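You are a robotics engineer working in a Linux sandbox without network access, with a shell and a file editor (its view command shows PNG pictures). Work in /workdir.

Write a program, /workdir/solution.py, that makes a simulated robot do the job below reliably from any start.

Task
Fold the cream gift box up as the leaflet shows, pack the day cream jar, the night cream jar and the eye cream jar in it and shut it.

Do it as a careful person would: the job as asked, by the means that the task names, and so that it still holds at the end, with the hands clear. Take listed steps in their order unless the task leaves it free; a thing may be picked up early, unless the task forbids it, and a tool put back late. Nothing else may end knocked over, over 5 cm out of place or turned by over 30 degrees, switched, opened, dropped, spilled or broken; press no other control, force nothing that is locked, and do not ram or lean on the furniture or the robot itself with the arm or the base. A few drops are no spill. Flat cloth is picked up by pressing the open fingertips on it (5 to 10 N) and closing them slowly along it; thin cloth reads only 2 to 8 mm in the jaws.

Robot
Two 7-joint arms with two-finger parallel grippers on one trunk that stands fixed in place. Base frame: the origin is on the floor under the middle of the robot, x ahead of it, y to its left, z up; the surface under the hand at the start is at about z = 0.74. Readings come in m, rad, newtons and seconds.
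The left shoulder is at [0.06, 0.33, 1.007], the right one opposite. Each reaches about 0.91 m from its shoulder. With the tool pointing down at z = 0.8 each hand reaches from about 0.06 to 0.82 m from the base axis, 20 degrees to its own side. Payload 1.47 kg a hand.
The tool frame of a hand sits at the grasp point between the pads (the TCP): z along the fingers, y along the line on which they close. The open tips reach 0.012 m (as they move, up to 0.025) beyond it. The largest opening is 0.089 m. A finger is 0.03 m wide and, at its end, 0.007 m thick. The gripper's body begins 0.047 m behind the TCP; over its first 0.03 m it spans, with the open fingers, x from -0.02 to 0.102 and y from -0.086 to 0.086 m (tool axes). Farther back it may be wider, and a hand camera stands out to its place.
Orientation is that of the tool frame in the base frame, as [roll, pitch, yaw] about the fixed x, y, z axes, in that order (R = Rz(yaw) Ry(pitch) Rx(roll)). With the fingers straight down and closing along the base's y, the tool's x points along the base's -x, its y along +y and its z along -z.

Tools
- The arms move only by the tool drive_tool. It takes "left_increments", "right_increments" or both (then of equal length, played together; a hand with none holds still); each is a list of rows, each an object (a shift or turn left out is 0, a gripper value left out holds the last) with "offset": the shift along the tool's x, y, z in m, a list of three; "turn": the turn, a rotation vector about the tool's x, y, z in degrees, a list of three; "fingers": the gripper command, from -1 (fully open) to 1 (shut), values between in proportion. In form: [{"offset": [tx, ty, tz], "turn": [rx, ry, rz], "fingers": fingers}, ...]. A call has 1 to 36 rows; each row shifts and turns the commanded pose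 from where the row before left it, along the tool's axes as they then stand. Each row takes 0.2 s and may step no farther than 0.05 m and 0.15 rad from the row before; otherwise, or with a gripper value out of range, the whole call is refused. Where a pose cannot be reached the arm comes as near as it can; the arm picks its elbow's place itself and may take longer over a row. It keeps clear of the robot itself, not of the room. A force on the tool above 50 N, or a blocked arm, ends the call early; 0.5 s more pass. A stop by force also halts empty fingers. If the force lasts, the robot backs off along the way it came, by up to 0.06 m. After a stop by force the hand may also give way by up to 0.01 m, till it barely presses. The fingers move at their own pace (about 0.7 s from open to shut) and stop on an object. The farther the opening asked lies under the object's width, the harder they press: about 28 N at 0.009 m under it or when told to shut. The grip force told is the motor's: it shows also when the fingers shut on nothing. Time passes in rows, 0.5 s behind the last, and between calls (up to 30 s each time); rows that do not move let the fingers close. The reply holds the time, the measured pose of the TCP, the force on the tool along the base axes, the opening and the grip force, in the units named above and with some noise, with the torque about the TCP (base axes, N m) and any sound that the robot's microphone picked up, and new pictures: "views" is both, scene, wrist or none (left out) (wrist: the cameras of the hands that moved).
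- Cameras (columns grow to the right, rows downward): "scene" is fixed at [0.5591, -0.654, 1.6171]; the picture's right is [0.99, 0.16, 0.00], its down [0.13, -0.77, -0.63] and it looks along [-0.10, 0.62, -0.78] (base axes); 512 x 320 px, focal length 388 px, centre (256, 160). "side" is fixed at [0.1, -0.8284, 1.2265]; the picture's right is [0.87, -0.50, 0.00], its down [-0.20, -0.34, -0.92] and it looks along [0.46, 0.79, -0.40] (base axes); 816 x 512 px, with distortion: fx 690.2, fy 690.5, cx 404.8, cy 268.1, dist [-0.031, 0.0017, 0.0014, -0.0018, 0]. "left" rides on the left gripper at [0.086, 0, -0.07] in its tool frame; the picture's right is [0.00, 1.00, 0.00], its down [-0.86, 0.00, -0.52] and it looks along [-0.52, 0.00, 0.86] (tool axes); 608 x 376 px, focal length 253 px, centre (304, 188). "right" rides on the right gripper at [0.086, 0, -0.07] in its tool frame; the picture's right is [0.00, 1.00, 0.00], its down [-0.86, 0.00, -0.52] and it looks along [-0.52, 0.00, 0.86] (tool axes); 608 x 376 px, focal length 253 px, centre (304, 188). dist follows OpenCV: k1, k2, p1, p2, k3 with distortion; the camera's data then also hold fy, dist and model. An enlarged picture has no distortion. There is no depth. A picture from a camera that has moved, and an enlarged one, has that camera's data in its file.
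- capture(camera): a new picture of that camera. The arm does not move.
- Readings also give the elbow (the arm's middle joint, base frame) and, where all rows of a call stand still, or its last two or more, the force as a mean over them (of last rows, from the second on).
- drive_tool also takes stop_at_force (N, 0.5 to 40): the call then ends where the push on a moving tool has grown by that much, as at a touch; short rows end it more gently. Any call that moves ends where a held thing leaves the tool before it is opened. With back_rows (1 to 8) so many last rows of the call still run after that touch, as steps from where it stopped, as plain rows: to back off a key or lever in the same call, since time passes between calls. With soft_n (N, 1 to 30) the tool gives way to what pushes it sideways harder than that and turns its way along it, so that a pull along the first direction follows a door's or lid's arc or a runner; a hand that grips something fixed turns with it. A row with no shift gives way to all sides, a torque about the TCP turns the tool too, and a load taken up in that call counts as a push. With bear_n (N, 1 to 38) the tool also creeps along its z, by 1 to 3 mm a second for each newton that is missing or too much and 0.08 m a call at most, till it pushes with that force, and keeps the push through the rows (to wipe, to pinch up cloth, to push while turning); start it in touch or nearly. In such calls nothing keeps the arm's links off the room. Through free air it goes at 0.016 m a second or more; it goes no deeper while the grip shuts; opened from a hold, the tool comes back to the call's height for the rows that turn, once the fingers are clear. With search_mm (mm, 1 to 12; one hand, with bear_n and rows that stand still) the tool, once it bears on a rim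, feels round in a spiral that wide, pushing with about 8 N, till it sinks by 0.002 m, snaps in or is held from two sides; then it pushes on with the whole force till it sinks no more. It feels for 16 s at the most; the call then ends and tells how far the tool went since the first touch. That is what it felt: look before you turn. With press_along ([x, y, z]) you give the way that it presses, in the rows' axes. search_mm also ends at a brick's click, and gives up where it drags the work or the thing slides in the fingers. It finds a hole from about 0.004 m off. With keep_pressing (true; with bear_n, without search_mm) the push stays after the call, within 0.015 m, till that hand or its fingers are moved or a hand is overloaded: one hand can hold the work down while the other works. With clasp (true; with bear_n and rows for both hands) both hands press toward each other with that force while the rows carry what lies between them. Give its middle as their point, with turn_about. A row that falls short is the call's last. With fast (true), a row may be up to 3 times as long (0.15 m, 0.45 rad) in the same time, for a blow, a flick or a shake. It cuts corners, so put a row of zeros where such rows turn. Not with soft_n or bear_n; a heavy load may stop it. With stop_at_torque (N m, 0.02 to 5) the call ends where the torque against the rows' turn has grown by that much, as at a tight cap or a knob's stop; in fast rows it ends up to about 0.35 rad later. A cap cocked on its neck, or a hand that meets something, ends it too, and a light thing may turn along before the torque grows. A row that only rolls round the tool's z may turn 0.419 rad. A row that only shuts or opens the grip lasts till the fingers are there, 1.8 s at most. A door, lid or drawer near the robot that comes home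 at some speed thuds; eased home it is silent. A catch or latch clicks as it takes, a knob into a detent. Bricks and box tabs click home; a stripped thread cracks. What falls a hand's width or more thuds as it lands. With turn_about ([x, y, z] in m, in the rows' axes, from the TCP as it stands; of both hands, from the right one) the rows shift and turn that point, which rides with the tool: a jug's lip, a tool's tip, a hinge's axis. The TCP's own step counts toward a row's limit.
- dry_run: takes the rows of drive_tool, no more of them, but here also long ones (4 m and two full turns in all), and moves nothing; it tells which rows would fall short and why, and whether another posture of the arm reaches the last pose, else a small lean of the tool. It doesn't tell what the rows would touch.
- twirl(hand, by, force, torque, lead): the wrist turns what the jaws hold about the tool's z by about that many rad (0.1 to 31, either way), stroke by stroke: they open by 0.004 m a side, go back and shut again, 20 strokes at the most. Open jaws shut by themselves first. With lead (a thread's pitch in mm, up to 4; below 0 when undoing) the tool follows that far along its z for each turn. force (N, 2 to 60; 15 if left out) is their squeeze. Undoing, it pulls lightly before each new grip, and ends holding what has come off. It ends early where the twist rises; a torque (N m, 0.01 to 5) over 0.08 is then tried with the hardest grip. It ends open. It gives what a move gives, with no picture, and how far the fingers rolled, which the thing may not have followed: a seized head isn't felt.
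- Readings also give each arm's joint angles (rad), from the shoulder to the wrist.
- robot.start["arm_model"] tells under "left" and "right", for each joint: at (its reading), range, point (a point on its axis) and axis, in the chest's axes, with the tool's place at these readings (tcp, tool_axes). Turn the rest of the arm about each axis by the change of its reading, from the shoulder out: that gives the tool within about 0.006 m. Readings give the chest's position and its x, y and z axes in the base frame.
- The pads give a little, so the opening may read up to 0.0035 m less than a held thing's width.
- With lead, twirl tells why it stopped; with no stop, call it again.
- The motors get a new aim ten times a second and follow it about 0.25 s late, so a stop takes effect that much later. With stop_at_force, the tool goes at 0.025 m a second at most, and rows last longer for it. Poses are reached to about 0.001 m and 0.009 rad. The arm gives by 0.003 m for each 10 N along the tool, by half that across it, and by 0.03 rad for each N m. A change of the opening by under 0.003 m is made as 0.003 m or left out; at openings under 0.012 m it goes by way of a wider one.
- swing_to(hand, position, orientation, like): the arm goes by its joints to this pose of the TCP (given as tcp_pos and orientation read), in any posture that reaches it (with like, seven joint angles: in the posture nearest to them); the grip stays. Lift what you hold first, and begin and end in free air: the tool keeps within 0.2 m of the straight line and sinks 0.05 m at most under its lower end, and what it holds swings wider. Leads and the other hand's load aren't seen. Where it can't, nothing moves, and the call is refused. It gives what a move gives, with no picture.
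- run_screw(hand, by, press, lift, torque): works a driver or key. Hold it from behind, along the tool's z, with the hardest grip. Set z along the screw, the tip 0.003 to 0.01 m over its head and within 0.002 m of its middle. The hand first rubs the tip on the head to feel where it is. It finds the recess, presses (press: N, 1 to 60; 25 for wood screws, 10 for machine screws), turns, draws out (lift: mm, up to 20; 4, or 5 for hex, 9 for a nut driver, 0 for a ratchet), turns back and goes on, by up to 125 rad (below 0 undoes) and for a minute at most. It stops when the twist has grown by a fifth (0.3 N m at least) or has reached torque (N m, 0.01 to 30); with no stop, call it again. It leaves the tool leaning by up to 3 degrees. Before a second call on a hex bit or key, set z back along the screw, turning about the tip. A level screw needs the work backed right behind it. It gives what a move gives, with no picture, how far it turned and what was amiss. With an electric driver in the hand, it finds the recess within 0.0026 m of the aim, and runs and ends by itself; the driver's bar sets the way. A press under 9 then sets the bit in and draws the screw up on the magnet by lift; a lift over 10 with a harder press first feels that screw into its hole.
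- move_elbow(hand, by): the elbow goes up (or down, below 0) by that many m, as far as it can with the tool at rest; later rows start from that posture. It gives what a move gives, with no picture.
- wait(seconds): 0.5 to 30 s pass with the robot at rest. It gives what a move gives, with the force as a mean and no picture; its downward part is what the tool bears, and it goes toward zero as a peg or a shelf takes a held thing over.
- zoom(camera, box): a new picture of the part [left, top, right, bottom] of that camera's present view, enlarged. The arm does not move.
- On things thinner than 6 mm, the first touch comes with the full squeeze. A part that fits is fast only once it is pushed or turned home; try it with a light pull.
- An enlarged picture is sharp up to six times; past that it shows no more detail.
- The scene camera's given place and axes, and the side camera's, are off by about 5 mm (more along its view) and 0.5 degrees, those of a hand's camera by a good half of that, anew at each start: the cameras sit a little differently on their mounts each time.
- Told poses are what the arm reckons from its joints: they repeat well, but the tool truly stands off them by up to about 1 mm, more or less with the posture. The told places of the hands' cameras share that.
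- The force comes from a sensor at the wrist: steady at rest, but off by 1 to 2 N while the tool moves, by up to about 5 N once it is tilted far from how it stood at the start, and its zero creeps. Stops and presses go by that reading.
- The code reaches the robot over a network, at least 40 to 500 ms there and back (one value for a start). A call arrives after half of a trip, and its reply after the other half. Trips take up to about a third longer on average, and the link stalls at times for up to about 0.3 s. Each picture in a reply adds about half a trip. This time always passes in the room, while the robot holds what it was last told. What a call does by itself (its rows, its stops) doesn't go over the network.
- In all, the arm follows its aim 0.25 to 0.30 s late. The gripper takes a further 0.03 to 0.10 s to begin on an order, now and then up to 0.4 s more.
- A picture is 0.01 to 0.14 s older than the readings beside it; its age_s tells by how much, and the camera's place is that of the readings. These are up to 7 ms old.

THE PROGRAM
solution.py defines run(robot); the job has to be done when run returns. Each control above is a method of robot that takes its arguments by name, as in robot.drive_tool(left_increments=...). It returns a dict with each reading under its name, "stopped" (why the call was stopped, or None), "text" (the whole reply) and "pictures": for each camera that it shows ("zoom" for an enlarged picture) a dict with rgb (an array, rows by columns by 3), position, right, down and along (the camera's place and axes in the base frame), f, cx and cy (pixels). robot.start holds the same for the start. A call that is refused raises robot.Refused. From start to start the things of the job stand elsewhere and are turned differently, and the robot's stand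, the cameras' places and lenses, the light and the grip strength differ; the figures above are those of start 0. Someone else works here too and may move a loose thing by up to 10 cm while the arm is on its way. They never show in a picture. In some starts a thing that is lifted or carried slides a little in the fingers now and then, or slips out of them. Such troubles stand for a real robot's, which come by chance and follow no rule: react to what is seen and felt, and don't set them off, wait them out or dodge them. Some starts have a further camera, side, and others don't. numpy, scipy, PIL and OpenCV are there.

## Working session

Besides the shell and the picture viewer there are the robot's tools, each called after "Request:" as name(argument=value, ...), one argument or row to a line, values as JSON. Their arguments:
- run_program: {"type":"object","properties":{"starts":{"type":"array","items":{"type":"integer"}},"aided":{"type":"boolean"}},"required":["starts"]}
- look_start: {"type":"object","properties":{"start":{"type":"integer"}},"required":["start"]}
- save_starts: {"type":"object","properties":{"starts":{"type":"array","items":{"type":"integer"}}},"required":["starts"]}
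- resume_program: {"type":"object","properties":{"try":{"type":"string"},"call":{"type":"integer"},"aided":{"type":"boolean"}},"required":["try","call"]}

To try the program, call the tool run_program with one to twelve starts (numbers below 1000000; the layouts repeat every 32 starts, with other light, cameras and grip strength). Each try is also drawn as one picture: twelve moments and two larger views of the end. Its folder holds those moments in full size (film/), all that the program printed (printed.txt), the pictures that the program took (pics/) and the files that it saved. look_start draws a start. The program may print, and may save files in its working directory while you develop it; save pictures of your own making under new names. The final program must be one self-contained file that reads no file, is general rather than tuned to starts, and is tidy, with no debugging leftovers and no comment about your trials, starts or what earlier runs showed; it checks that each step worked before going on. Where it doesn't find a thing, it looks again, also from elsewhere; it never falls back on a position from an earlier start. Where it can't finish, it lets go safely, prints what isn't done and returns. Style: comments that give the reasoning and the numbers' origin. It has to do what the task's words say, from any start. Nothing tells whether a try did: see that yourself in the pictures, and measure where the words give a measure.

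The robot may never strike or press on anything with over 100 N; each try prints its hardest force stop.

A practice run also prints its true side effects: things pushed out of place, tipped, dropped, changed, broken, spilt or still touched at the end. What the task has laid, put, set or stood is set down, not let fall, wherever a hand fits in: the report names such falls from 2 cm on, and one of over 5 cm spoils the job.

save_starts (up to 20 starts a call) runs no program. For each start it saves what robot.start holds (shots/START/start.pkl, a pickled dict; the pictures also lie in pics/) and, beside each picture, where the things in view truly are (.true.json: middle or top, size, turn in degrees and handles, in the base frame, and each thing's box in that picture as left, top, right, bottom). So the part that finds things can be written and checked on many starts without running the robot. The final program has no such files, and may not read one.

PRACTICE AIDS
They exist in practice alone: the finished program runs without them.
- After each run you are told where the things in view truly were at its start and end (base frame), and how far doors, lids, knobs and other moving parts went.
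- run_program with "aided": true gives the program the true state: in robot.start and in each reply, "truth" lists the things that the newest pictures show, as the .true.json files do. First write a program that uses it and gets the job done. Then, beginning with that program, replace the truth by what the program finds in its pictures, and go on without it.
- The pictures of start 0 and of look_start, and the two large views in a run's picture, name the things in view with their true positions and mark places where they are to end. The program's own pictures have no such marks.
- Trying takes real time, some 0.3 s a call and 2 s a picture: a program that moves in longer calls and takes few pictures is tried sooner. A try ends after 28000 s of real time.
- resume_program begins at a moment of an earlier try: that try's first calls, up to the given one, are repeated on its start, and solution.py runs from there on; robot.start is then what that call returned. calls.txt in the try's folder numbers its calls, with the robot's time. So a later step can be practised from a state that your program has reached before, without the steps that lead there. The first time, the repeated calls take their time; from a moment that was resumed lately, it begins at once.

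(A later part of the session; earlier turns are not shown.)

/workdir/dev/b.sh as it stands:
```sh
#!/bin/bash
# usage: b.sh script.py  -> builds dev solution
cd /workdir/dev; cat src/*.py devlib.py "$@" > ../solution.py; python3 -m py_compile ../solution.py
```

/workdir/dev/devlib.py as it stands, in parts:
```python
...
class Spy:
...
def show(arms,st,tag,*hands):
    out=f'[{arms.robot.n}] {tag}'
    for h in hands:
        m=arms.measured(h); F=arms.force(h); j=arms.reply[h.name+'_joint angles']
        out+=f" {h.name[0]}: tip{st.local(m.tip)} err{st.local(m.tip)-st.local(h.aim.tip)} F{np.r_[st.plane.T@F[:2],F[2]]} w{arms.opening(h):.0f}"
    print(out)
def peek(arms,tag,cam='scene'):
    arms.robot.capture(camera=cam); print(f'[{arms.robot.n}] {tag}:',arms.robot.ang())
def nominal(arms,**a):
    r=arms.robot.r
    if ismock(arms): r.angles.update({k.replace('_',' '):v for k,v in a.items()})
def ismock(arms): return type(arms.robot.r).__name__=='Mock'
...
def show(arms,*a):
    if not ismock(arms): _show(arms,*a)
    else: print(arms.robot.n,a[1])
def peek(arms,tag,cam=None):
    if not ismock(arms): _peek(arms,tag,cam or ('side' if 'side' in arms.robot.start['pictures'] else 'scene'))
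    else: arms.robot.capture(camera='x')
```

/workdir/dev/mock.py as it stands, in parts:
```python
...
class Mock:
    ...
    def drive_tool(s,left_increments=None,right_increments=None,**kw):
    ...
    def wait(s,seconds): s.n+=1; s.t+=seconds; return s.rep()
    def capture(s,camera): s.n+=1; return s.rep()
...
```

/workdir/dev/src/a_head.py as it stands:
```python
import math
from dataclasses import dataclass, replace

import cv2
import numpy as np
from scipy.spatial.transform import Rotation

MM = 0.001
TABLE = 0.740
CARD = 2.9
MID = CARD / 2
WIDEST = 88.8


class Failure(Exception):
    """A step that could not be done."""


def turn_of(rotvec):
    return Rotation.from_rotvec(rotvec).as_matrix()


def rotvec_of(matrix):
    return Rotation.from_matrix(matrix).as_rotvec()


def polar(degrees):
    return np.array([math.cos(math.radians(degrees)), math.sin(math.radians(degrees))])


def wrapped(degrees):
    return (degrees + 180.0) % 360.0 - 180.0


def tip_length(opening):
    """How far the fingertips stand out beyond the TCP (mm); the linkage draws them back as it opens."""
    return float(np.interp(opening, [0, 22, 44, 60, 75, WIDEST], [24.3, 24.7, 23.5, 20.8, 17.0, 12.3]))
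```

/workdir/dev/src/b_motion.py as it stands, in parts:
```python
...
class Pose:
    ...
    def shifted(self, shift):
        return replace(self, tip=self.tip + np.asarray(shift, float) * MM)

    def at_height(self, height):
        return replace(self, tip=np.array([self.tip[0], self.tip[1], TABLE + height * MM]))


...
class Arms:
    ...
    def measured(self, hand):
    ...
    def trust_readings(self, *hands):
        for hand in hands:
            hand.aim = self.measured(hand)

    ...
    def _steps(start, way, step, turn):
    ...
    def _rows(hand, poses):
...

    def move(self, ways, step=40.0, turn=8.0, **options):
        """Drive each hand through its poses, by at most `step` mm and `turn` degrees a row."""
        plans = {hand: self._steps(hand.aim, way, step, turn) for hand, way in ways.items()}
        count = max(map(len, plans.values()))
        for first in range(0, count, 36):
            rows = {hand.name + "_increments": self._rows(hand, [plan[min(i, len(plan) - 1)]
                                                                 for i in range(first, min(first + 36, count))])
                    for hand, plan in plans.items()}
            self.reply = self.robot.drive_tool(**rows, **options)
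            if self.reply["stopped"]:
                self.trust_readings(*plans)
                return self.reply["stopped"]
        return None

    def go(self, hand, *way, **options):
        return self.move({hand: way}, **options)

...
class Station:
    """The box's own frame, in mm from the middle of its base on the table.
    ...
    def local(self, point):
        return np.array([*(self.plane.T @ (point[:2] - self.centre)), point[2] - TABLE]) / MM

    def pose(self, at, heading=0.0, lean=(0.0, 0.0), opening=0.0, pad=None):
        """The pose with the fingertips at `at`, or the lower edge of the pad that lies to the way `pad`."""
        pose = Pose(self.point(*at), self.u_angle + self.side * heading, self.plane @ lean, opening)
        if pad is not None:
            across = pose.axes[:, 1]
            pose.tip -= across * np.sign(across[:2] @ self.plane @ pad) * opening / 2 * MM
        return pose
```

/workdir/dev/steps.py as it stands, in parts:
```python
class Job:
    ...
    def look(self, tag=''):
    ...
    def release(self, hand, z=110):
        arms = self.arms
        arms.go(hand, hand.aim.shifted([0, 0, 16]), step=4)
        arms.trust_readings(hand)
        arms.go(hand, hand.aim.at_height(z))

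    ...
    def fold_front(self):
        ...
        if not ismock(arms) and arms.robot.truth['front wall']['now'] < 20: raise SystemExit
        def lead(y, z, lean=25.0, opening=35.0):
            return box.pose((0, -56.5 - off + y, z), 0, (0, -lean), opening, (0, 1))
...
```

```bash
cd /workdir; ls runs; ls runs/019_start29/pics | head -50; cat runs/019_start29/printed.txt; ls start0 start0/pics
```

```text
003_start0
004_start0
005_start0
006_start0
007_start13
008_start13
009_start13
010_start13
011_start13
012_start13
013_start13
013_start23
013_start3
014_start29
015_start29
016_start29
017_start29
018_start29
019_start29
020_start29
021_start29
022_start29
113_left.json
113_left.png
113_right.json
113_right.png
113_scene.json
113_scene.png
114_side.json
114_side.png
116_left.json
116_left.png
116_right.json
116_right.png
116_scene.json
116_scene.png
128_scene.json
128_scene.png
130_scene.json
130_scene.png
132_scene.json
132_scene.png
135_scene.json
135_scene.png
137_scene.json
137_scene.png
139_scene.json
139_scene.png
141_scene.json
141_scene.png
143_scene.json
143_scene.png
145_scene.json
145_scene.png
147_scene.json
147_scene.png
152_left.json
152_left.png
152_right.json
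152_right.png
152_scene.json
152_scene.png
[3] LOOK  sR=76 feR=88 feL=89 beR=86 | c=[0.573, -0.04, 0.742] yaw=-1.0 tilt=0
[7] hold l: tip[ 0.8 32.   3.7] err[ 7.1 -0.  -0.7] F[ 0.3  4.  25.1] w0
[10] edge l: tip[ 0.8 31.9  3.7] err[ 7.1 -0.1 -0.7] F[ 0.3  3.9 25.2] w0 r: tip[   1.3 -116.8    2.8] err[ 1.3 -6.7 -0.1] F[-0.3 -8.4  1.5] w62
[11] preload off=1.7 l: tip[ 0.8 31.9  3.7] err[ 7.1 -0.1 -0.7] F[ 0.3  4.1 25.2] w0 r: tip[   1.5 -116.5    2.2] err[ 1.5 -9.7 -0.7] F[ -1.4 -11.9   2.5] w63
[12] lifted l: tip[ 0.8 32.   3.7] err[ 7.1 -0.  -0.7] F[-0.1  4.3 25.3] w0 r: tip[   1.3 -115.2   15.3] err[ 1.3 -9.6 -1.3] F[  0.  -10.5   0.6] w62
[13] mid r: tip[  1.9 -94.8  61.8] err[ 1.9 -4.7  0.9] F[ 0.6 -5.6  2.2] w61
[14] mid: sL=78 beL=88 fw=4 wt=47 iw=15 | c=[0.574, -0.041, 0.741] yaw=-1.0 tilt=0
[15] upright r: tip[  1.  -28.4  89.7] err[ 1.  -1.   0.8] F[ 1.  -3.3  1.1] w60
[16] upright: fw=57 wt=62 iw=13 | c=[0.574, -0.041, 0.741] yaw=-1.0 tilt=0
[18] free: fw=26 wt=30 iw=3 | c=[0.574, -0.041, 0.741] yaw=-1.0 tilt=0
[20] raised r: tip[  0.9 -86.   68.2] err[ 0.9 -0.9  0.1] F[ 1.  -2.6 -0.7] w35
[21] raised: fw=60 wt=44 iw=6 | c=[0.574, -0.041, 0.741] yaw=-1.0 tilt=0
[22] roll 45 r: tip[  0.8 -57.2  63.6] err[ 0.8 -1.4  0.1] F[-0.3 -2.3  0.8] w35
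[23] roll: fw=80 wt=50 iw=8 | c=[0.574, -0.041, 0.741] yaw=-1.0 tilt=0
[24] roll 90 r: tip[  1.8 -42.8  47.5] err[1.8 0.6 4.8] F[-0.3 -0.4  6.3] w36
[25] roll: sR=81 sL=82 feR=104 feL=102 fw=89 wt=65 iw=13 | c=[0.574, -0.041, 0.741] yaw=-1.0 tilt=0
  STOP call 26 stopped in row 8 (right hand): the held thing left the tool; the commanded pose is now the measured one
[26] roll 130 r: tip[  2.4 -44.4  34.1] err[0. 0. 0.] F[-0.2 -1.2  3.4] w29
[27] roll: sR=90 sL=90 feR=93 feL=92 fw=90 wt=96 iw=15 | c=[0.574, -0.041, 0.741] yaw=-1.0 tilt=0
[28] roll 165 r: tip[  2.2 -49.9  25.2] err[2.2 1.4 4.4] F[ 0.  -0.6  8.9] w18
[29] roll: feR=91 feL=91 wt=98 iw=57 | c=[0.574, -0.041, 0.741] yaw=-1.0 tilt=0
[30] pinch l: tip[ 0.8 31.9  3.7] err[ 7.2 -0.1 -0.7] F[ 1.   3.4 24.3] w0 r: tip[  2.3 -50.6  25.2] err[ 2.3  4.1 11.2] F[-5.2 -0.9 21.9] w17
[31] pinch: feR=90 feL=90 fw=89 iw=59 | c=[0.574, -0.041, 0.741] yaw=-1.0 tilt=0
[33] opened: wt=97 iw=57 | c=[0.574, -0.041, 0.741] yaw=-1.0 tilt=0
[38] LOOK front sR=82 sL=83 feR=88 feL=89 fw=50 wt=56 iw=31 | c=[0.568, -0.04, 0.741] yaw=0.0 tilt=0
start0:
pics

start0/pics:
000_left.json
000_left.png
000_right.json
000_right.png
000_scene.json
000_scene.png
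000_side.json
000_side.png
```

View /workdir/start0/pics/000_side.png

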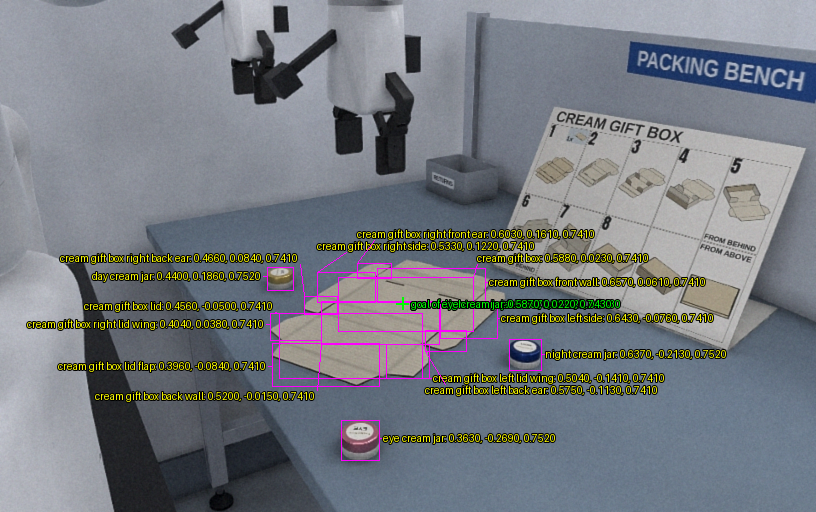

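```bash
cd /workdir; cat dev/mont.py; python3 dev/mont.py 3 600 runs/019_start29/pics/{137,139,141,143,145,147}_scene.png; cat runs/020_start29/printed.txt; cat runs/021_start29/printed.txt
```

```text
import sys
from PIL import Image, ImageDraw
# usage: mont.py cols width files...
cols=int(sys.argv[1]); w=int(sys.argv[2]); fs=sys.argv[3:]
ims=[Image.open(f).convert('RGB') for f in fs]
ims=[i.resize((w,int(i.height*w/i.width)),Image.LANCZOS) for i in ims]
h=max(i.height for i in ims)
W=Image.new('RGB',(cols*w,h*((len(ims)+cols-1)//cols)))
for k,i in enumerate(ims):
    ImageDraw.Draw(i).text((3,3),fs[k].split('/')[-1],fill=(255,255,0))
    W.paste(i,((k%cols)*w,(k//cols)*h))
W.save('/tmp/m.png')
[3] LOOK  sR=76 feR=88 feL=89 beR=86 | c=[0.573, -0.04, 0.742] yaw=-1.0 tilt=0
[7] hold l: tip[-0.  33.7  4. ] err[ 6.3 -0.3 -0.4] F[ 1.9  2.2 24.6] w0
[10] edge l: tip[-0.1 33.7  4. ] err[ 6.2 -0.3 -0.4] F[ 2.   2.1 24.4] w0 r: tip[   0.4 -116.5    3. ] err[ 0.4 -6.3 -0. ] F[-0.7 -7.1  2.1] w62
[11] preload off=1.3 l: tip[-0.1 33.8  4. ] err[ 6.2 -0.2 -0.4] F[ 1.7  2.5 24.7] w0 r: tip[   0.6 -116.     2.8] err[ 0.6 -9.5 -0.2] F[ -0.2 -10.9   1.6] w62
[12] lifted l: tip[-0.1 34.   4. ] err[ 6.2  0.  -0.4] F[ 0.   4.  26.1] w0 r: tip[   0.4 -114.6   15.1] err[ 0.4 -9.3 -1.5] F[ -0.9 -10.8   0.6] w62
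[13] mid r: tip[ -0.5 -82.7  49.3] err[-0.5 -0.4 -0.6] F[ 0.2 -0.6 -0.1] w60
[14] mid: sL=78 beL=88 wt=16 iw=-2 | c=[0.574, -0.04, 0.741] yaw=-1.0 tilt=0
[16] rest:  | c=[0.574, -0.04, 0.741] yaw=-1.0 tilt=0
[17] upright r: tip[  1.7 -29.9  76. ] err[1.7 0.2 3.4] F[ 1.9 -2.8  2. ] w44
[18] upright: feR=91 feL=91 fw=87 wt=33 iw=6 | c=[0.574, -0.04, 0.741] yaw=-1.0 tilt=0
[20] free: feR=88 feL=89 fw=42 wt=19 iw=2 | c=[0.574, -0.04, 0.741] yaw=-1.0 tilt=0
[22] raised r: tip[ -0.5 -81.4  58.3] err[-0.5  0.3 -0.3] F[ 0.  -1.9 -0.3] w34
[23] raised: fw=80 wt=23 | c=[0.574, -0.04, 0.741] yaw=-1.0 tilt=0
[24] roll 90 r: tip[  0.4 -41.3  45.8] err[0.4 0.7 5.5] F[-3.5 -3.2  9.1] w38
[25] roll: sR=80 sL=80 feR=113 feL=113 fw=94 wt=60 iw=14 | c=[0.574, -0.04, 0.741] yaw=-1.0 tilt=0
[26] roll 150 r: tip[  0.9 -37.   38.3] err[ 0.9  9.6 21.3] F[-12.7   0.8  33.3] w43
[27] roll: sR=83 sL=83 feR=109 feL=109 fw=92 wt=31 iw=70 | c=[0.574, -0.04, 0.741] yaw=-1.0 tilt=0
[28] pinch r: tip[  0.6 -48.5  41.9] err[0.6 0.8 2.6] F[ 1.2 -1.   3.1] w22
[29] pinch: feR=91 feL=91 fw=88 wt=51 iw=68 | c=[0.574, -0.04, 0.741] yaw=-1.0 tilt=0
[30] pinch r: tip[  0.6 -50.3  41.8] err[0.6 1.5 2.5] F[-0.6 -0.7  4.4] w17
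[31] pinch: sR=84 sL=84 feL=92 fw=89 wt=50 iw=78 | c=[0.574, -0.04, 0.741] yaw=-1.0 tilt=0
[32] pinch r: tip[  0.4 -53.2  41.8] err[0.4 1.1 2.5] F[-1.2 -0.7  5.8] w12
[33] pinch: feR=89 feL=89 wt=38 iw=110 | c=[0.574, -0.041, 0.741] yaw=-1.0 tilt=0
[36] down r: tip[  0.4 -53.2  41.8] err[0.4 1.1 6.5] F[-4.  -2.  11.6] w12
[37] down: sR=86 sL=86 wt=36 iw=114 | c=[0.574, -0.041, 0.741] yaw=-1.0 tilt=0
[39] opened: sR=85 sL=85 feR=88 feL=88 fw=83 wt=39 iw=83 | c=[0.574, -0.041, 0.741] yaw=-1.0 tilt=0
[44] LOOK front sR=82 sL=83 feR=88 fw=51 wt=29 iw=61 | c=[0.568, -0.039, 0.741] yaw=-1.0 tilt=0
[3] LOOK  sR=76 feR=88 feL=89 beR=86 | c=[0.573, -0.04, 0.742] yaw=-1.0 tilt=0
[7] hold l: tip[ 0.8 33.2  4. ] err[ 7.1 -0.8 -0.4] F[ 1.3  2.7 26.4] w0
[10] edge l: tip[ 0.8 33.3  4. ] err[ 7.1 -0.7 -0.4] F[ 3.3  1.2 24. ] w0 r: tip[   1.2 -116.9    3. ] err[ 1.2 -6.8 -0.1] F[-0.7 -9.1  1.7] w62
[11] preload off=1.8 l: tip[ 0.7 33.6  4. ] err[ 7.  -0.4 -0.4] F[ 2.8  2.  24.4] w0 r: tip[   1.4 -116.2    2.6] err[ 1.4 -9.3 -0.5] F[ -1.2 -11.7   2.4] w63
[12] lifted l: tip[ 0.7 34.1  4.3] err[ 7.   0.  -0.1] F[ 1.5  3.  25. ] w0 r: tip[   1.  -114.7   15.2] err[ 1.  -9.  -1.5] F[ -0.5 -11.2   0.7] w62
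[13] mid r: tip[  0.1 -82.4  49.9] err[0.1 0.3 0. ] F[ 0.2 -0.2 -0.2] w60
[14] mid: sL=78 beL=88 wt=15 iw=-2 | c=[0.574, -0.04, 0.741] yaw=-1.0 tilt=0
[16] rest:  | c=[0.574, -0.04, 0.741] yaw=-1.0 tilt=0
[17] upright r: tip[  2.5 -30.3  76.3] err[2.5 0.3 3.7] F[ 1.9 -3.1  2. ] w44
[18] upright: feR=92 feL=92 fw=88 wt=30 iw=6 | c=[0.574, -0.04, 0.741] yaw=-1.0 tilt=0
[20] free: feR=88 feL=89 fw=42 wt=18 iw=2 | c=[0.574, -0.04, 0.741] yaw=-1.0 tilt=0
[22] raised r: tip[  0.9 -89.2  54.5] err[ 0.9 -0.1  0.9] F[-0.2 -2.1  0.4] w34
[23] raised: fw=76 wt=21 | c=[0.574, -0.04, 0.741] yaw=-1.0 tilt=0
[24] roll 50 r: tip[  1.  -67.4  53. ] err[ 1.  -0.3  2.7] F[-0.1 -2.8  3.1] w35
[25] roll: feR=97 feL=98 fw=92 wt=26 iw=4 | c=[0.574, -0.04, 0.741] yaw=-1.0 tilt=0
[26] roll 70 r: tip[  1.9 -61.2  46.2] err[1.9 1.1 6.6] F[-1.8 -2.4 10.2] w36
[27] roll: sL=77 feR=115 feL=120 fw=95 wt=41 iw=7 | c=[0.574, -0.04, 0.741] yaw=-1.0 tilt=0
[28] roll 90 r: tip[  1.8 -56.9  41.6] err[1.8 2.4 9.9] F[-3.3 -2.6 15.1] w36
[29] roll: sL=75 feR=128 feL=126 fw=97 wt=60 | c=[0.574, -0.04, 0.741] yaw=-1.0 tilt=0
[30] roll 120 r: tip[  3.3 -47.   37.4] err[3.3 2.1 7.7] F[ 0.2 -0.4  8.9] w32
[31] roll: sR=77 sL=77 feR=109 feL=109 fw=88 wt=65 | c=[0.574, -0.04, 0.741] yaw=-1.0 tilt=0
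[32] roll 150 r: tip[  3.2 -46.7  25.8] err[3.2 1.3 8.1] F[-0.9 -2.2 10.6] w32
[33] roll: feR=114 feL=114 fw=94 wt=58 iw=4 | c=[0.574, -0.04, 0.741] yaw=-1.0 tilt=0
  STOP call 34 stopped in row 4 (right hand): the held thing left the tool; the commanded pose is now the measured one
[34] pinch r: tip[  0.8 -48.8  28.4] err[0. 0. 0.] F[1.3 0.1 2.5] w32
[35] pinch: sR=78 sL=78 feR=103 feL=103 fw=90 wt=56 iw=6 | c=[0.574, -0.04, 0.741] yaw=-1.0 tilt=0
  STOP call 36 stopped in row 3 (right hand): the held thing left the tool; the commanded pose is now the measured one
[36] pinch r: tip[  0.2 -50.9  29.3] err[0. 0. 0.] F[ 0.9 -0.7  1.7] w32
[37] pinch: feR=98 feL=98 fw=87 iw=7 | c=[0.574, -0.04, 0.741] yaw=-1.0 tilt=0
[38] pinch r: tip[  0.4 -52.7  29.2] err[0.4 2.1 2.4] F[-1.9  0.4  6. ] w32
[39] pinch: feR=95 feL=95 fw=84 wt=59 | c=[0.574, -0.04, 0.741] yaw=-1.0 tilt=0
[42] down r: tip[  0.8 -53.   27.9] err[0.8 1.8 5.1] F[-2.6 -0.7  9.5] w32
[43] down: wt=60 iw=9 | c=[0.574, -0.041, 0.741] yaw=-1.0 tilt=0
[45] opened: sR=79 sL=79 feR=103 feL=103 fw=92 wt=54 iw=5 | c=[0.574, -0.041, 0.741] yaw=-1.0 tilt=0
[50] LOOK front feR=88 feL=89 fw=52 wt=32 iw=1 | c=[0.568, -0.039, 0.741] yaw=-1.0 tilt=0
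```

View /tmp/m.png

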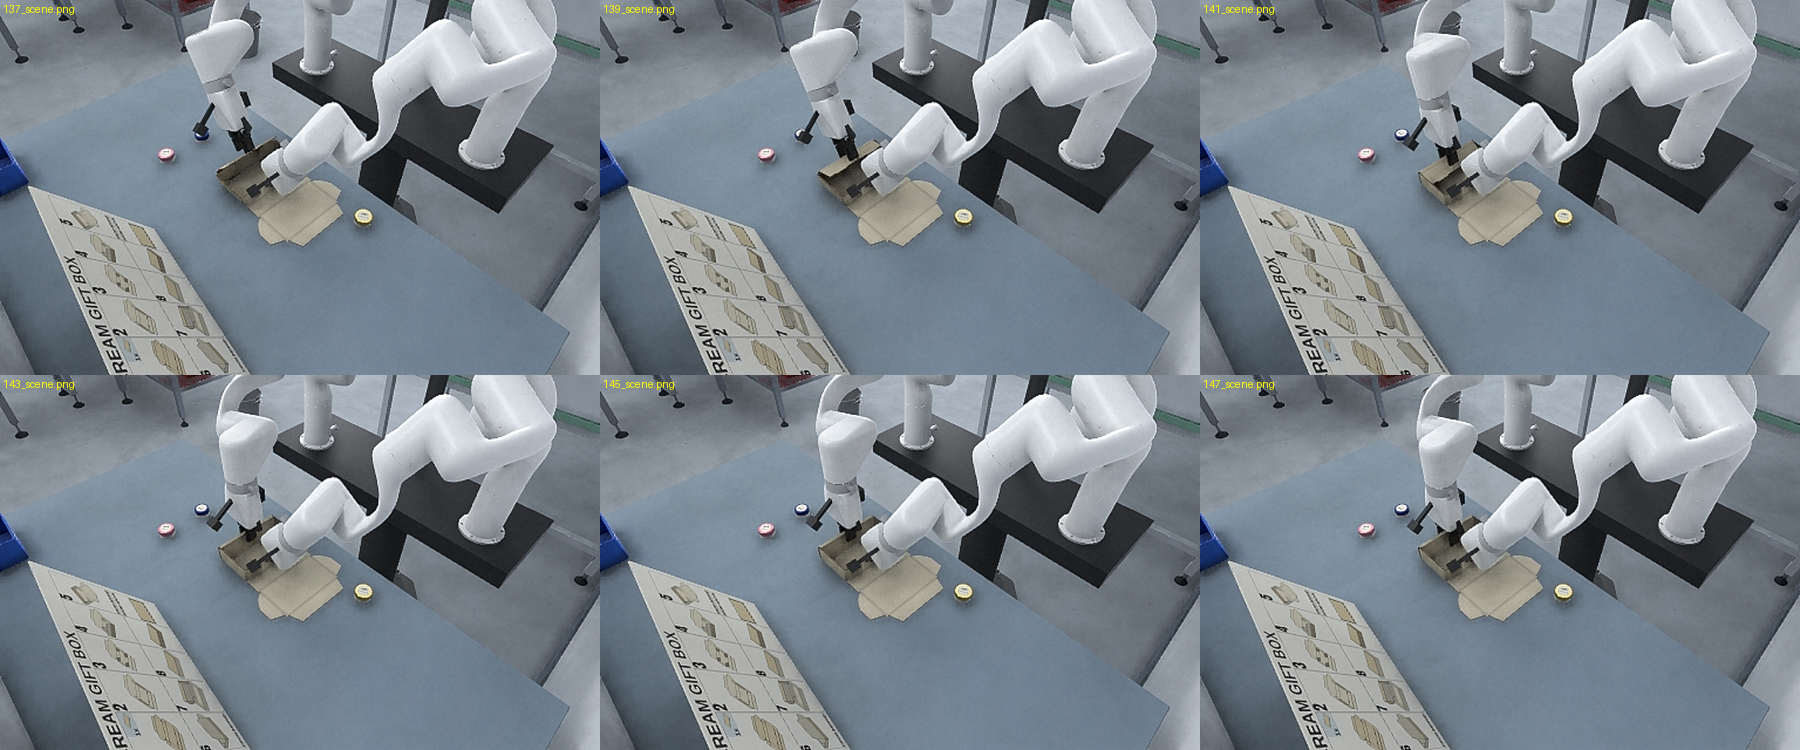

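```bash
cd /workdir/dev; python3 - <<'E'
import re
s=open('src/b_motion.py').read()
old=s[s.index("    def move(self, ways"):s.index("    def go(self")]
new='''    def move(self, ways, step=40.0, turn=8.0, carrying=False, **options):
        """Drive each hand through its poses, by at most `step` mm and `turn` degrees a row.

        Returns why the robot stopped early, or None.
        """
        plans = {hand: self._steps(hand.aim, way, step, turn) for hand, way in ways.items()}
        count = max(map(len, plans.values()))
        plans = {hand: plan + plan[-1:] * (count - len(plan)) for hand, plan in plans.items()}
        for first in range(0, count, 36):
            rows = {hand.name + "_increments": self._rows(hand, plan[first:first + 36]) for hand, plan in plans.items()}
            self.reply = self.robot.drive_tool(**rows, **options)
            stopped = self.reply["stopped"]
            if stopped:
                row = re.search(r"row (\\d+)", stopped)
                last = first + int(row.group(1)) - 1 if row else first
                for hand, plan in plans.items():
                    hand.aim = plan[last]
                self.trust_readings(*plans)
                # Card that brushes both pads and slides off counts as a lost load; that is no reason to stop.
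                if "left the tool" in stopped and not carrying:
                    rest = {hand: plan[min(last + 1, count - 1):] for hand, plan in plans.items()}
                    return self.move(rest, step, turn, **options)
                return stopped
        return None

'''
s=s.replace(old,new); open('src/b_motion.py','w').write(s)
s=open('src/a_head.py').read(); s=s.replace("import math\n","import math\nimport re\n"); open('src/a_head.py','w').write(s)
s=open('steps.py').read()
i=s.index("        def lead(y, z, lean=25.0")
s=s[:i]+'''        self.off = off

    def roll(self):
        arms, box, F, L, off = self.arms, self.box, self.F, self.L, self.off
        foot = -56.5 - off
        def roof(phi, r):
            """A point on the inner wall's outer face, and that face's normal."""
            crease = np.array([foot, 43.1 + MID]) + 6.9 * polar(90 - min(0.85 * phi, 94))
            normal = polar(180 - phi)
            return crease + r * polar(90 - phi) + MID * normal, normal
        def shut(phi, lean=15.0):
            point, normal = roof(phi, 29)
            corners = np.array([s * w * polar(lean) + h * polar(90 + lean) for s in (1, -1) for w, h in ((6.3, 0), (13.5, 8.5))])
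            v, z = point - corners[np.argmin(corners @ normal)] * [1, 1] if False else point - (corners @ normal).min() * normal
            return box.pose((0, v, z), 0, (0, -lean), 0)
        arms.go(F, shut(-10).shifted([*(box.plane @ [0, -70]), 25]), shut(-10).shifted([*(box.plane @ [0, -70]), -15]))
        arms.go(F, shut(0).shifted([*(box.plane @ [0, -25]), -3]), shut(0), step=7); show(arms, box, 'raised', F); peek(arms, 'raised'); nominal(arms, front=90, rim=90, inner=90)
        for a, b in ((5, 45), (50, 90), (95, 130)):
            arms.go(F, *[shut(phi) for phi in range(a, b + 1, 5)]); show(arms, box, f'crease {b}', F); peek(arms, 'crease')
        arms.wait(8)
        arms.go(F, *[shut(phi) for phi in range(120, 29, -15)], shut(30).shifted([*(box.plane @ [0, -50]), 15])); peek(arms, 'rest')
        def span(phi):
            inner, _ = roof(phi, np.interp(phi, [60, 150], [30, 34]))
            lean = np.interp(phi, [60, 90, 120, 150], [38, 28, 14, 2])
            opening = (inner[0] - foot + MID + 0.5) / polar(lean)[0]
            return box.pose((0, *inner), 0, (0, -lean), opening, (0, 1))
        arms.go(F, span(60).shifted([*(box.plane @ [0, -75]), 25]), span(60).shifted([*(box.plane @ [0, -70]), 0]))
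        arms.go(F, span(60), step=7); show(arms, box, 'span', F); peek(arms, 'span')
        for a, b in ((65, 110), (115, 150)):
            arms.go(F, *[span(phi) for phi in range(a, b + 1, 5)]); show(arms, box, f'roll {b}', F); peek(arms, 'roll')
        z = box.local(arms.measured(F).tip)[2]
        for w in (18, 0):
            pinch = box.pose((0, foot - MID + max(w, 9.8) / 2, z - 1), 0, (0, 0), w)
            arms.go(F, pinch, pinch, pinch, pinch); show(arms, box, 'pinch', F); peek(arms, 'pinch')
        arms.go(F, replace(pinch, opening=40)); peek(arms, 'opened')
        arms.go(F, replace(pinch, opening=40).at_height(110)); nominal(arms, rim=90, inner=90, far_side=90, near_side=90)
        self.release(L)

    def reared(self, tilt, opening, lift=0.0):
        """The lid-side hand astride the double front wall of the tray that is reared up by `tilt`."""
        v, z = np.array([56.5, MID]) + 109.55 * polar(180 - tilt) + (15 + lift) * polar(90 - tilt)
        return self.box.pose((0, v, z), 0, (0, tilt), opening)

    def fold_back(self):
        arms, box, F, L = self.arms, self.box, self.F, self.L
        arms.go(F, box.pose((0, -290, 200), 0, opening=WIDEST))
        arms.go(L, self.reared(0, 40, 80), self.reared(0, 40, 35)); arms.go(L, self.reared(0, 40), step=10)
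        arms.go(L, self.reared(0, 0)); show(arms, box, 'grip', L)
        arms.go(L, *[self.reared(t, 0) for t in range(4, 46, 4)]); show(arms, box, '45', L); peek(arms, '45')
        arms.go(L, *[self.reared(t, 0) for t in range(48, 93, 4)]); show(arms, box, '92', L); peek(arms, '92'); print(arms.reply['left_joint angles'])
        arms.wait(15)
        arms.go(L, *[self.reared(t, 0) for t in range(88, 51, -4)]); show(arms, box, '52', L); peek(arms, '52')
        arms.go(L, self.reared(52, 40)); arms.go(L, self.reared(52, 40, 50), step=10); peek(arms, 'free'); nominal(arms, tilt=50, back=50)
'''
open('steps.py','w').write(s)
E
cat > f3.py <<'E'
def run(robot):
    robot=Spy(robot); robot.capture(camera='scene'); job=Job(robot); job.look()
    nominal(job.arms,far_side=77,near_side=77,far_front_ear=88,near_front_ear=88,far_back_ear=88,near_back_ear=88)
    job.fold_front(); job.roll(); job.look('front')
    if ismock(job.arms) or robot.truth['inner wall']['now']>75:
        job.fold_back(); job.look('back')
E
./b.sh steps.py f3.py; python3 mock.py
```

```text
7 hold
10 edge
11 preload off=0.0
12 lifted
13 mid
17 upright
22 raised
24 crease 45
26 crease 90
28 crease 130
34 span
36 roll 110
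   call 38 rows 8: hands 23 knuckle1/knuckle-1 | table 51 right/carrier1 | card 8 right/carrier1/rim | reach 0.562
38 roll 150
   call 40 rows 4: hands 29 knuckle1/knuckle-1 | table 52 right/carrier1 | card 7 right/carrier1/rim | reach 0.565
40 pinch
   call 42 rows 4: hands 33 knuckle1/knuckle-1 | table 52 right/carrier-1 | card 6 right/carrier1/front | reach 0.563
42 pinch
   call 44 rows 1: hands 22 knuckle1/knuckle-1 | table 52 right/carrier1 | card 19 right/carrier-1/rim | reach 0.563
   call 48 rows 3: hands 22 knuckle1/knuckle-1 | table 69 left/carrier-1 | card 46 left/carrier-1/near back ear | reach 0.504
54 grip
55 45
57 92
[0, 0, 0, 0, 0, 0, 0]
60 52
time 116.80000000000001
```

```bash
cd /workdir/dev; python3 - <<'E'
s=open('steps.py').read()
a=s.index("        arms.go(F, shut(-10).shifted"); b=s.index("show(arms, box, 'raised', F)")
s=s[:a]+'''        at = lambda v, z: box.pose((0, foot + v, z), 0, (0, -15), 0)
        arms.go(F, at(-90, 100), at(-90, 50))
        arms.go(F, at(-50, 55), at(-22, 68), shut(10), step=7); '''+s[b:]
s=s.replace("((5, 45), (50, 90), (95, 130))","((15, 45), (50, 90), (95, 130))")
s=s.replace("v, z = point - corners[np.argmin(corners @ normal)] * [1, 1] if False else point - (corners @ normal).min() * normal","v, z = point - (corners @ normal).min() * normal")
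open('steps.py','w').write(s)
E
./b.sh steps.py f3.py; python3 mock.py | tail -3
```

```text
[0, 0, 0, 0, 0, 0, 0]
60 52
time 117.2
```

Request:
resume_program(
  try="016_start29",
  call=88,
  aided=true,
)

```text
start 29: the program ran to its end; ended at 282 s after 50 calls; force stops 0; side effects: none; picture: runs/023_start29/film.png
truly, at the start (base frame, m): cream gift box middle [0.596, -0.028, 0.741], turned 12.0 degrees; day cream jar middle [0.49, 0.246, 0.752], turned -63.0 degrees; cream gift box inside top [0.596, -0.026, 0.743], turned 12.0 degrees; night cream jar middle [0.597, -0.283, 0.752], turned 97.0 degrees; eye cream jar middle [0.718, -0.28, 0.752], turned -36.0 degrees; cream gift box left front ear middle [0.502, -0.129, 0.741], turned to -0.0 degrees (shut 90.0, open 0.0); cream gift box left lid wing middle [0.464, 0.102, 0.741], turned to 0.0 degrees (shut 90.0, open 0.0); cream gift box inner wall middle [0.622, -0.153, 0.741], turned to 0.0 degrees (shut 90.0, open 0.0); cream gift box lid flap middle [0.551, 0.187, 0.741], turned to 0.0 degrees (shut 90.0, open 0.0); cream gift box wall top middle [0.617, -0.129, 0.741], turned to -0.0 degrees (shut 90.0, open 0.0); cream gift box lid middle [0.565, 0.12, 0.741], turned to -0.0 degrees (shut 90.0, open 0.0); cream gift box left back ear middle [0.47, 0.025, 0.741], turned to 0.0 degrees (shut 90.0, open 0.0); cream gift box front wall middle [0.612, -0.104, 0.741], turned to -0.0 degrees (shut 90.0, open 0.0); cream gift box back wall middle [0.58, 0.049, 0.741], turned to -0.0 degrees (shut 90.0, open 0.0); cream gift box left side middle [0.485, -0.051, 0.741], turned to 0.0 degrees (shut 90.0, open 0.0); cream gift box right lid wing middle [0.665, 0.144, 0.741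], turned to 0.0 degrees (shut 90.0, open 0.0)
truly, at the end (base frame, m): cream gift box middle [0.567, -0.04, 0.741], turned -1.0 degrees; day cream jar middle [0.49, 0.246, 0.752], turned -63.0 degrees; cream gift box inside top [0.567, -0.038, 0.743], turned -1.0 degrees; night cream jar middle [0.597, -0.283, 0.752], turned 97.0 degrees; eye cream jar middle [0.718, -0.28, 0.752], turned -36.0 degrees; cream gift box inner wall middle [0.566, -0.106, 0.795], turned to 39.9 degrees (shut 90.0, open 0.0); cream gift box wall top middle [0.566, -0.123, 0.779], turned to 49.1 degrees (shut 90.0, open 0.0); cream gift box right front ear middle [0.634, -0.095, 0.767], turned to 87.9 degrees (shut 90.0, open 0.0); cream gift box front wall middle [0.566, -0.11, 0.759], turned to 51.7 degrees (shut 90.0, open 0.0); cream gift box lid middle [0.569, 0.111, 0.742], turned to -0.0 degrees (shut 90.0, open 0.0); cream gift box right back ear middle [0.638, 0.014, 0.766], turned to 86.1 degrees (shut 90.0, open 0.0); cream gift box lid flap middle [0.57, 0.18, 0.742], turned to -0.0 degrees (shut 90.0, open 0.0); cream gift box right lid wing middle [0.672, 0.112, 0.742], turned to -0.0 degrees (shut 90.0, open 0.0); cream gift box left front ear middle [0.499, -0.093, 0.766], turned to 88.2 degrees (shut 90.0, open 0.0); cream gift box back wall middle [0.568, 0.038, 0.742], turned to 0.0 degrees (shut 90.0, open 0.0); cream gift box right side middle [0.662, -0.041, 0.763], turned to 81.9 degrees (shut 90.0, open 0.0)
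truly, parts that move: cream gift box left front ear turns from 90 (shut) to 0 (open) degrees: -0 at the start, -0 to 112.2 on the way, 88.2 at the end; cream gift box left lid wing turns from 90 (shut) to 0 (open) degrees: 0 at the start, 0 to 0 on the way, -0 at the end; cream gift box inner wall turns from 90 (shut) to 0 (open) degrees: 0 at the start, -1.5 to 75.3 on the way, 39.9 at the end; cream gift box lid flap turns from 90 (shut) to 0 (open) degrees: 0 at the start, 0 to 0 on the way, -0 at the end; cream gift box wall top turns from 90 (shut) to 0 (open) degrees: -0 at the start, -0 to 91.5 on the way, 49.1 at the end; cream gift box lid turns from 90 (shut) to 0 (open) degrees: -0 at the start, -0.1 to -0 on the way, -0 at the end; cream gift box left back ear turns from 90 (shut) to 0 (open) degrees: 0 at the start, 0 to 88.2 on the way, 88.1 at the end; cream gift box front wall turns from 90 (shut) to 0 (open) degrees: -0 at the start, -0 to 93.4 on the way, 51.7 at the end
=1.9 l: tip[ 0.5 33.5  3.9] err[ 6.9 -0.5 -0.5] F[ 1.5  3.3 25.2] w0 r: tip[   1.1 -116.4    2.4] err[ 1.1 -9.3 -0.5] F[ -1.6 -12.6   2.4] w63
[12] lifted l: tip[ 0.5 33.8  3.9] err[ 6.9 -0.2 -0.5] F[ 1.5  3.5 25.1] w0 r: tip[   1.  -114.7   15.6] err[ 1.  -8.8 -0.9] F[ -0.1 -11.8   0.8] w62
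[13] mid r: tip[ -0.  -82.3  50.2] err[-0.   0.6  0.3] F[ 0.  -0.1 -0.1] w60
[14] mid: sL=78 beL=88 wt=16 iw=-2 | c=[0.574, -0.041, 0.741] yaw=-1.0 tilt=0
[16] rest:  | c=[0.574, -0.041, 0.741] yaw=-1.0 tilt=0
[17] upright r: tip[  2.1 -29.9  76.5] err[2.1 0.8 3.9] F[ 1.5 -3.1  1.9] w44
[18] upright: feR=92 feL=92 fw=88 wt=31 iw=6 | c=[0.574, -0.041, 0.741] yaw=-1.0 tilt=0
[20] free: feR=88 feL=89 fw=42 wt=18 iw=2 | c=[0.574, -0.041, 0.741] yaw=-1.0 tilt=0
[22] raised r: tip[ -0.4 -61.1  83. ] err[-0.4  1.3  1.3] F[-0.3 -1.6 -0.5] w0
[23] raised: fw=79 wt=23 iw=3 | c=[0.574, -0.041, 0.741] yaw=-1.0 tilt=0
[24] crease 45 r: tip[  0.1 -35.6  75.9] err[0.1 1.4 2.2] F[ 0.7 -1.8  2. ] w0
[25] crease: feR=98 feL=97 fw=92 wt=32 iw=6 | c=[0.574, -0.041, 0.741] yaw=-1.0 tilt=0
[26] crease 90 r: tip[ -0.2 -20.9  55.2] err[-0.2  1.8  6. ] F[-2.6 -1.9  8.3] w0
[27] crease: sR=81 sL=81 feR=112 feL=112 fw=93 wt=60 iw=14 | c=[0.574, -0.041, 0.741] yaw=-1.0 tilt=0
[28] crease 130 r: tip[  0.1 -20.9  47.7] err[ 0.1  3.6 16.4] F[-10.   -4.   26.1] w0
[29] crease: sR=84 sL=84 wt=55 iw=36 | c=[0.574, -0.041, 0.741] yaw=-1.0 tilt=0
[32] rest: sR=82 feR=88 feL=89 fw=52 wt=34 iw=21 | c=[0.574, -0.041, 0.741] yaw=-1.0 tilt=0
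[34] span r: tip[ -0.3 -43.2  53.5] err[-0.3  0.9  1.1] F[-0.4 -2.5  1.4] w42
[35] span: feR=91 feL=91 fw=88 wt=40 iw=24 | c=[0.574, -0.041, 0.741] yaw=-1.0 tilt=0
[36] roll 110 r: tip[  0.4 -38.7  31. ] err[0.4 1.9 3.2] F[-0.   0.4  3.9] w42
[37] roll: sR=86 sL=86 feR=96 feL=96 fw=91 wt=65 iw=42 | c=[0.574, -0.041, 0.741] yaw=-1.0 tilt=0
[38] roll 150 r: tip[  1.  -45.8  19.1] err[1.  1.1 4.2] F[-1.5 -1.2  6.3] w28
[39] roll: sR=89 sL=89 feR=89 feL=89 fw=88 wt=89 iw=56 | c=[0.574, -0.041, 0.741] yaw=-1.0 tilt=0
[40] pinch r: tip[  0.6 -49.6  18.5] err[0.6 1.3 0.4] F[ 2.2  0.7 -0.5] w20
[41] pinch: fw=88 wt=92 iw=68 | c=[0.574, -0.041, 0.741] yaw=-1.0 tilt=0
[42] pinch r: tip[  0.1 -50.9  19.1] err[0.1 4.1 1. ] F[ 2.1  3.8 -0.4] w18
[43] pinch: wt=87 iw=75 | c=[0.574, -0.042, 0.742] yaw=-1.0 tilt=0
[45] opened: fw=87 wt=81 iw=64 | c=[0.573, -0.042, 0.741] yaw=-1.0 tilt=0
[50] LOOK front sR=82 sL=83 feR=88 feL=88 fw=52 wt=49 iw=40 | c=[0.567, -0.04, 0.741] yaw=-1.0 tilt=0
```

```bash
cd /workdir; sed -n '105,125p' runs/023_start29/calls.txt | cut -c1-150; head -5 runs/023_start29/printed.txt
```

```text
105 232.6 s drive_tool
106 232.7 s capture
107 235.2 s drive_tool
108 235.3 s capture
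109 237.0 s drive_tool
110 240.6 s drive_tool
111 240.7 s capture
112 242.8 s drive_tool
113 242.9 s capture
114 245.4 s drive_tool
115 245.5 s capture
116 247.8 s drive_tool
117 247.9 s capture
118 256.5 s wait
119 259.0 s drive_tool
120 259.1 s capture
121 260.6 s drive_tool
122 263.2 s drive_tool
123 263.3 s capture
124 266.0 s drive_tool
125 266.1 s capture
[3] LOOK  sR=76 feR=88 feL=89 beR=86 | c=[0.573, -0.04, 0.742] yaw=-1.0 tilt=0
[7] hold l: tip[ 0.6 33.4  3.9] err[ 6.9 -0.7 -0.5] F[ 1.4  3.2 26.2] w0
[10] edge l: tip[ 0.5 33.4  3.9] err[ 6.9 -0.7 -0.5] F[ 1.9  2.9 24.8] w0 r: tip[   0.8 -117.1    2.9] err[ 0.8 -6.9 -0. ] F[-1.2 -9.3  1.4] w62
[11] preload off=1.9 l: tip[ 0.5 33.5  3.9] err[ 6.9 -0.5 -0.5] F[ 1.5  3.3 25.2] w0 r: tip[   1.1 -116.4    2.4] err[ 1.1 -9.3 -0.5] F[ -1.6 -12.6   2.4] w63
[12] lifted l: tip[ 0.5 33.8  3.9] err[ 6.9 -0.2 -0.5] F[ 1.5  3.5 25.1] w0 r: tip[   1.  -114.7   15.6] err[ 1.  -8.8 -0.9] F[ -0.1 -11.8   0.8] w62
```

```bash
cd /workdir/dev; python3 - <<'E'
s=open('steps.py').read()
a=s.index("    def roll(self)"); b=s.index("    def reared(")
s=s[:a]+'''    def roll(self):
        arms, box, F, L, off = self.arms, self.box, self.F, self.L, self.off
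        foot = -56.5 - off
        def roof(phi, r):
            """A point on the inner wall's outer face, and that face's normal."""
            crease = np.array([foot, 43.1 + MID]) + 6.9 * polar(90 - min(0.8 * phi, 92))
            normal = polar(180 - phi)
            return crease + r * polar(90 - phi) + MID * normal, normal
        def shut(phi, lean=15.0):
            point, normal = roof(phi, 30)
            corners = np.array([s * w * polar(lean) + h * polar(90 + lean) for s in (1, -1) for w, h in ((6.3, 0), (13.5, 8.5))])
            v, z = point - (corners @ normal).min() * normal
            return box.pose((0, v - np.interp(phi, [60, 95], [0, 7]), z), 0, (0, -lean), 0)
        at = lambda v, z: box.pose((0, foot + v, z), 0, (0, -15), 0)
        arms.go(F, at(-90, 100), at(-90, 50))
        arms.go(F, at(-50, 55), at(-22, 68), shut(10), step=7); nominal(arms, front=90, rim=90, inner=90)
        for a, b in ((15, 70), (75, 95), (100, 125)):
            arms.go(F, *[shut(phi) for phi in range(a, b + 1, 5)]); show(arms, box, f'crease {b}', F); peek(arms, 'crease')
        arms.wait(8)
        arms.go(F, *[shut(phi) for phi in range(120, 29, -15)], shut(30).shifted([*(box.plane @ [0, -50]), 15])); peek(arms, 'rest')
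        def span(phi):
            inner, _ = roof(phi, np.interp(phi, [60, 130], [29, 33]))
            lean = np.interp(phi, [60, 90, 130], [38, 28, 10])
            opening = (inner[0] - foot + MID + 1.5) / polar(lean)[0]
            return box.pose((0, *inner), 0, (0, -lean), opening, (0, 1))
        def astride(opening, z):
            return box.pose((0, foot - MID - 1 + max(opening, 11) / 2, z), 0, (0, 0), opening)
        arms.go(F, span(60).shifted([*(box.plane @ [0, -75]), 25]), span(60).shifted([*(box.plane @ [0, -70]), 0]))
        arms.go(F, span(60), step=7); show(arms, box, 'span', F); peek(arms, 'span')
        arms.go(F, *[span(phi) for phi in range(65, 131, 5)]); show(arms, box, f'roll', F); peek(arms, 'roll')
        arms.go(F, astride(35, 14), astride(35, 6), step=3); show(arms, box, f'down', F); peek(arms, 'down')
        for w in (26, 18, 0):
            pinch = astride(w, 6)
            arms.go(F, pinch, pinch, pinch, pinch); show(arms, box, 'pinch', F); peek(arms, 'pinch')
        arms.go(F, astride(18, 6)); arms.go(F, astride(18, 20)); peek(arms, 'opened')
        arms.go(F, astride(0, 20)); arms.go(F, astride(0, 12), step=2); show(arms, box, 'seat', F); peek(arms, 'seat')
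        arms.go(F, astride(0, 20), step=2)
        arms.go(F, astride(40, 20)); peek(arms, 'opened')
        arms.go(F, astride(40, 110)); nominal(arms, rim=90, inner=90, far_side=90, near_side=90)
        self.release(L)

'''+s[b:]
open('steps.py','w').write(s)
E
cat > f3.py <<'E'
def run(robot):
    robot=Spy(robot); robot.capture(camera='scene'); job=Job(robot); job.off=1.9
    job.box=Station((0.5735,-0.0402),89.3,1) if ismock(job.arms) else job.box
    if not ismock(job.arms): print(job.box.centre, job.box.lid_angle); job.off=0.8
    job.roll(); job.look('front')
    if ismock(job.arms) or robot.truth['inner wall']['now']>75:
        job.fold_back(); job.look('back')
E
./b.sh steps.py f3.py; python3 mock.py | tail -22
```

```text
4 crease 70
6 crease 95
8 crease 125
14 span
16 roll
   call 18 rows 6: hands 170 knuckle-1/wrist | table 44 right/carrier-1 | card -2 right/carrier-1/front | reach 0.569
18 down
   call 20 rows 4: hands 176 knuckle-1/wrist | table 44 right/carrier-1 | card -2 right/carrier-1/front | reach 0.567
20 pinch
   call 22 rows 4: hands 179 knuckle-1/wrist | table 44 right/carrier-1 | card 3 right/carrier-1/rim | reach 0.565
22 pinch
24 pinch
   call 26 rows 1: hands 179 knuckle-1/wrist | table 44 right/carrier-1 | card 3 right/carrier-1/rim | reach 0.565
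30 seat
43 grip
44 45
46 92
[0, 0, 0, 0, 0, 0, 0]
49 52
time 98.4
```

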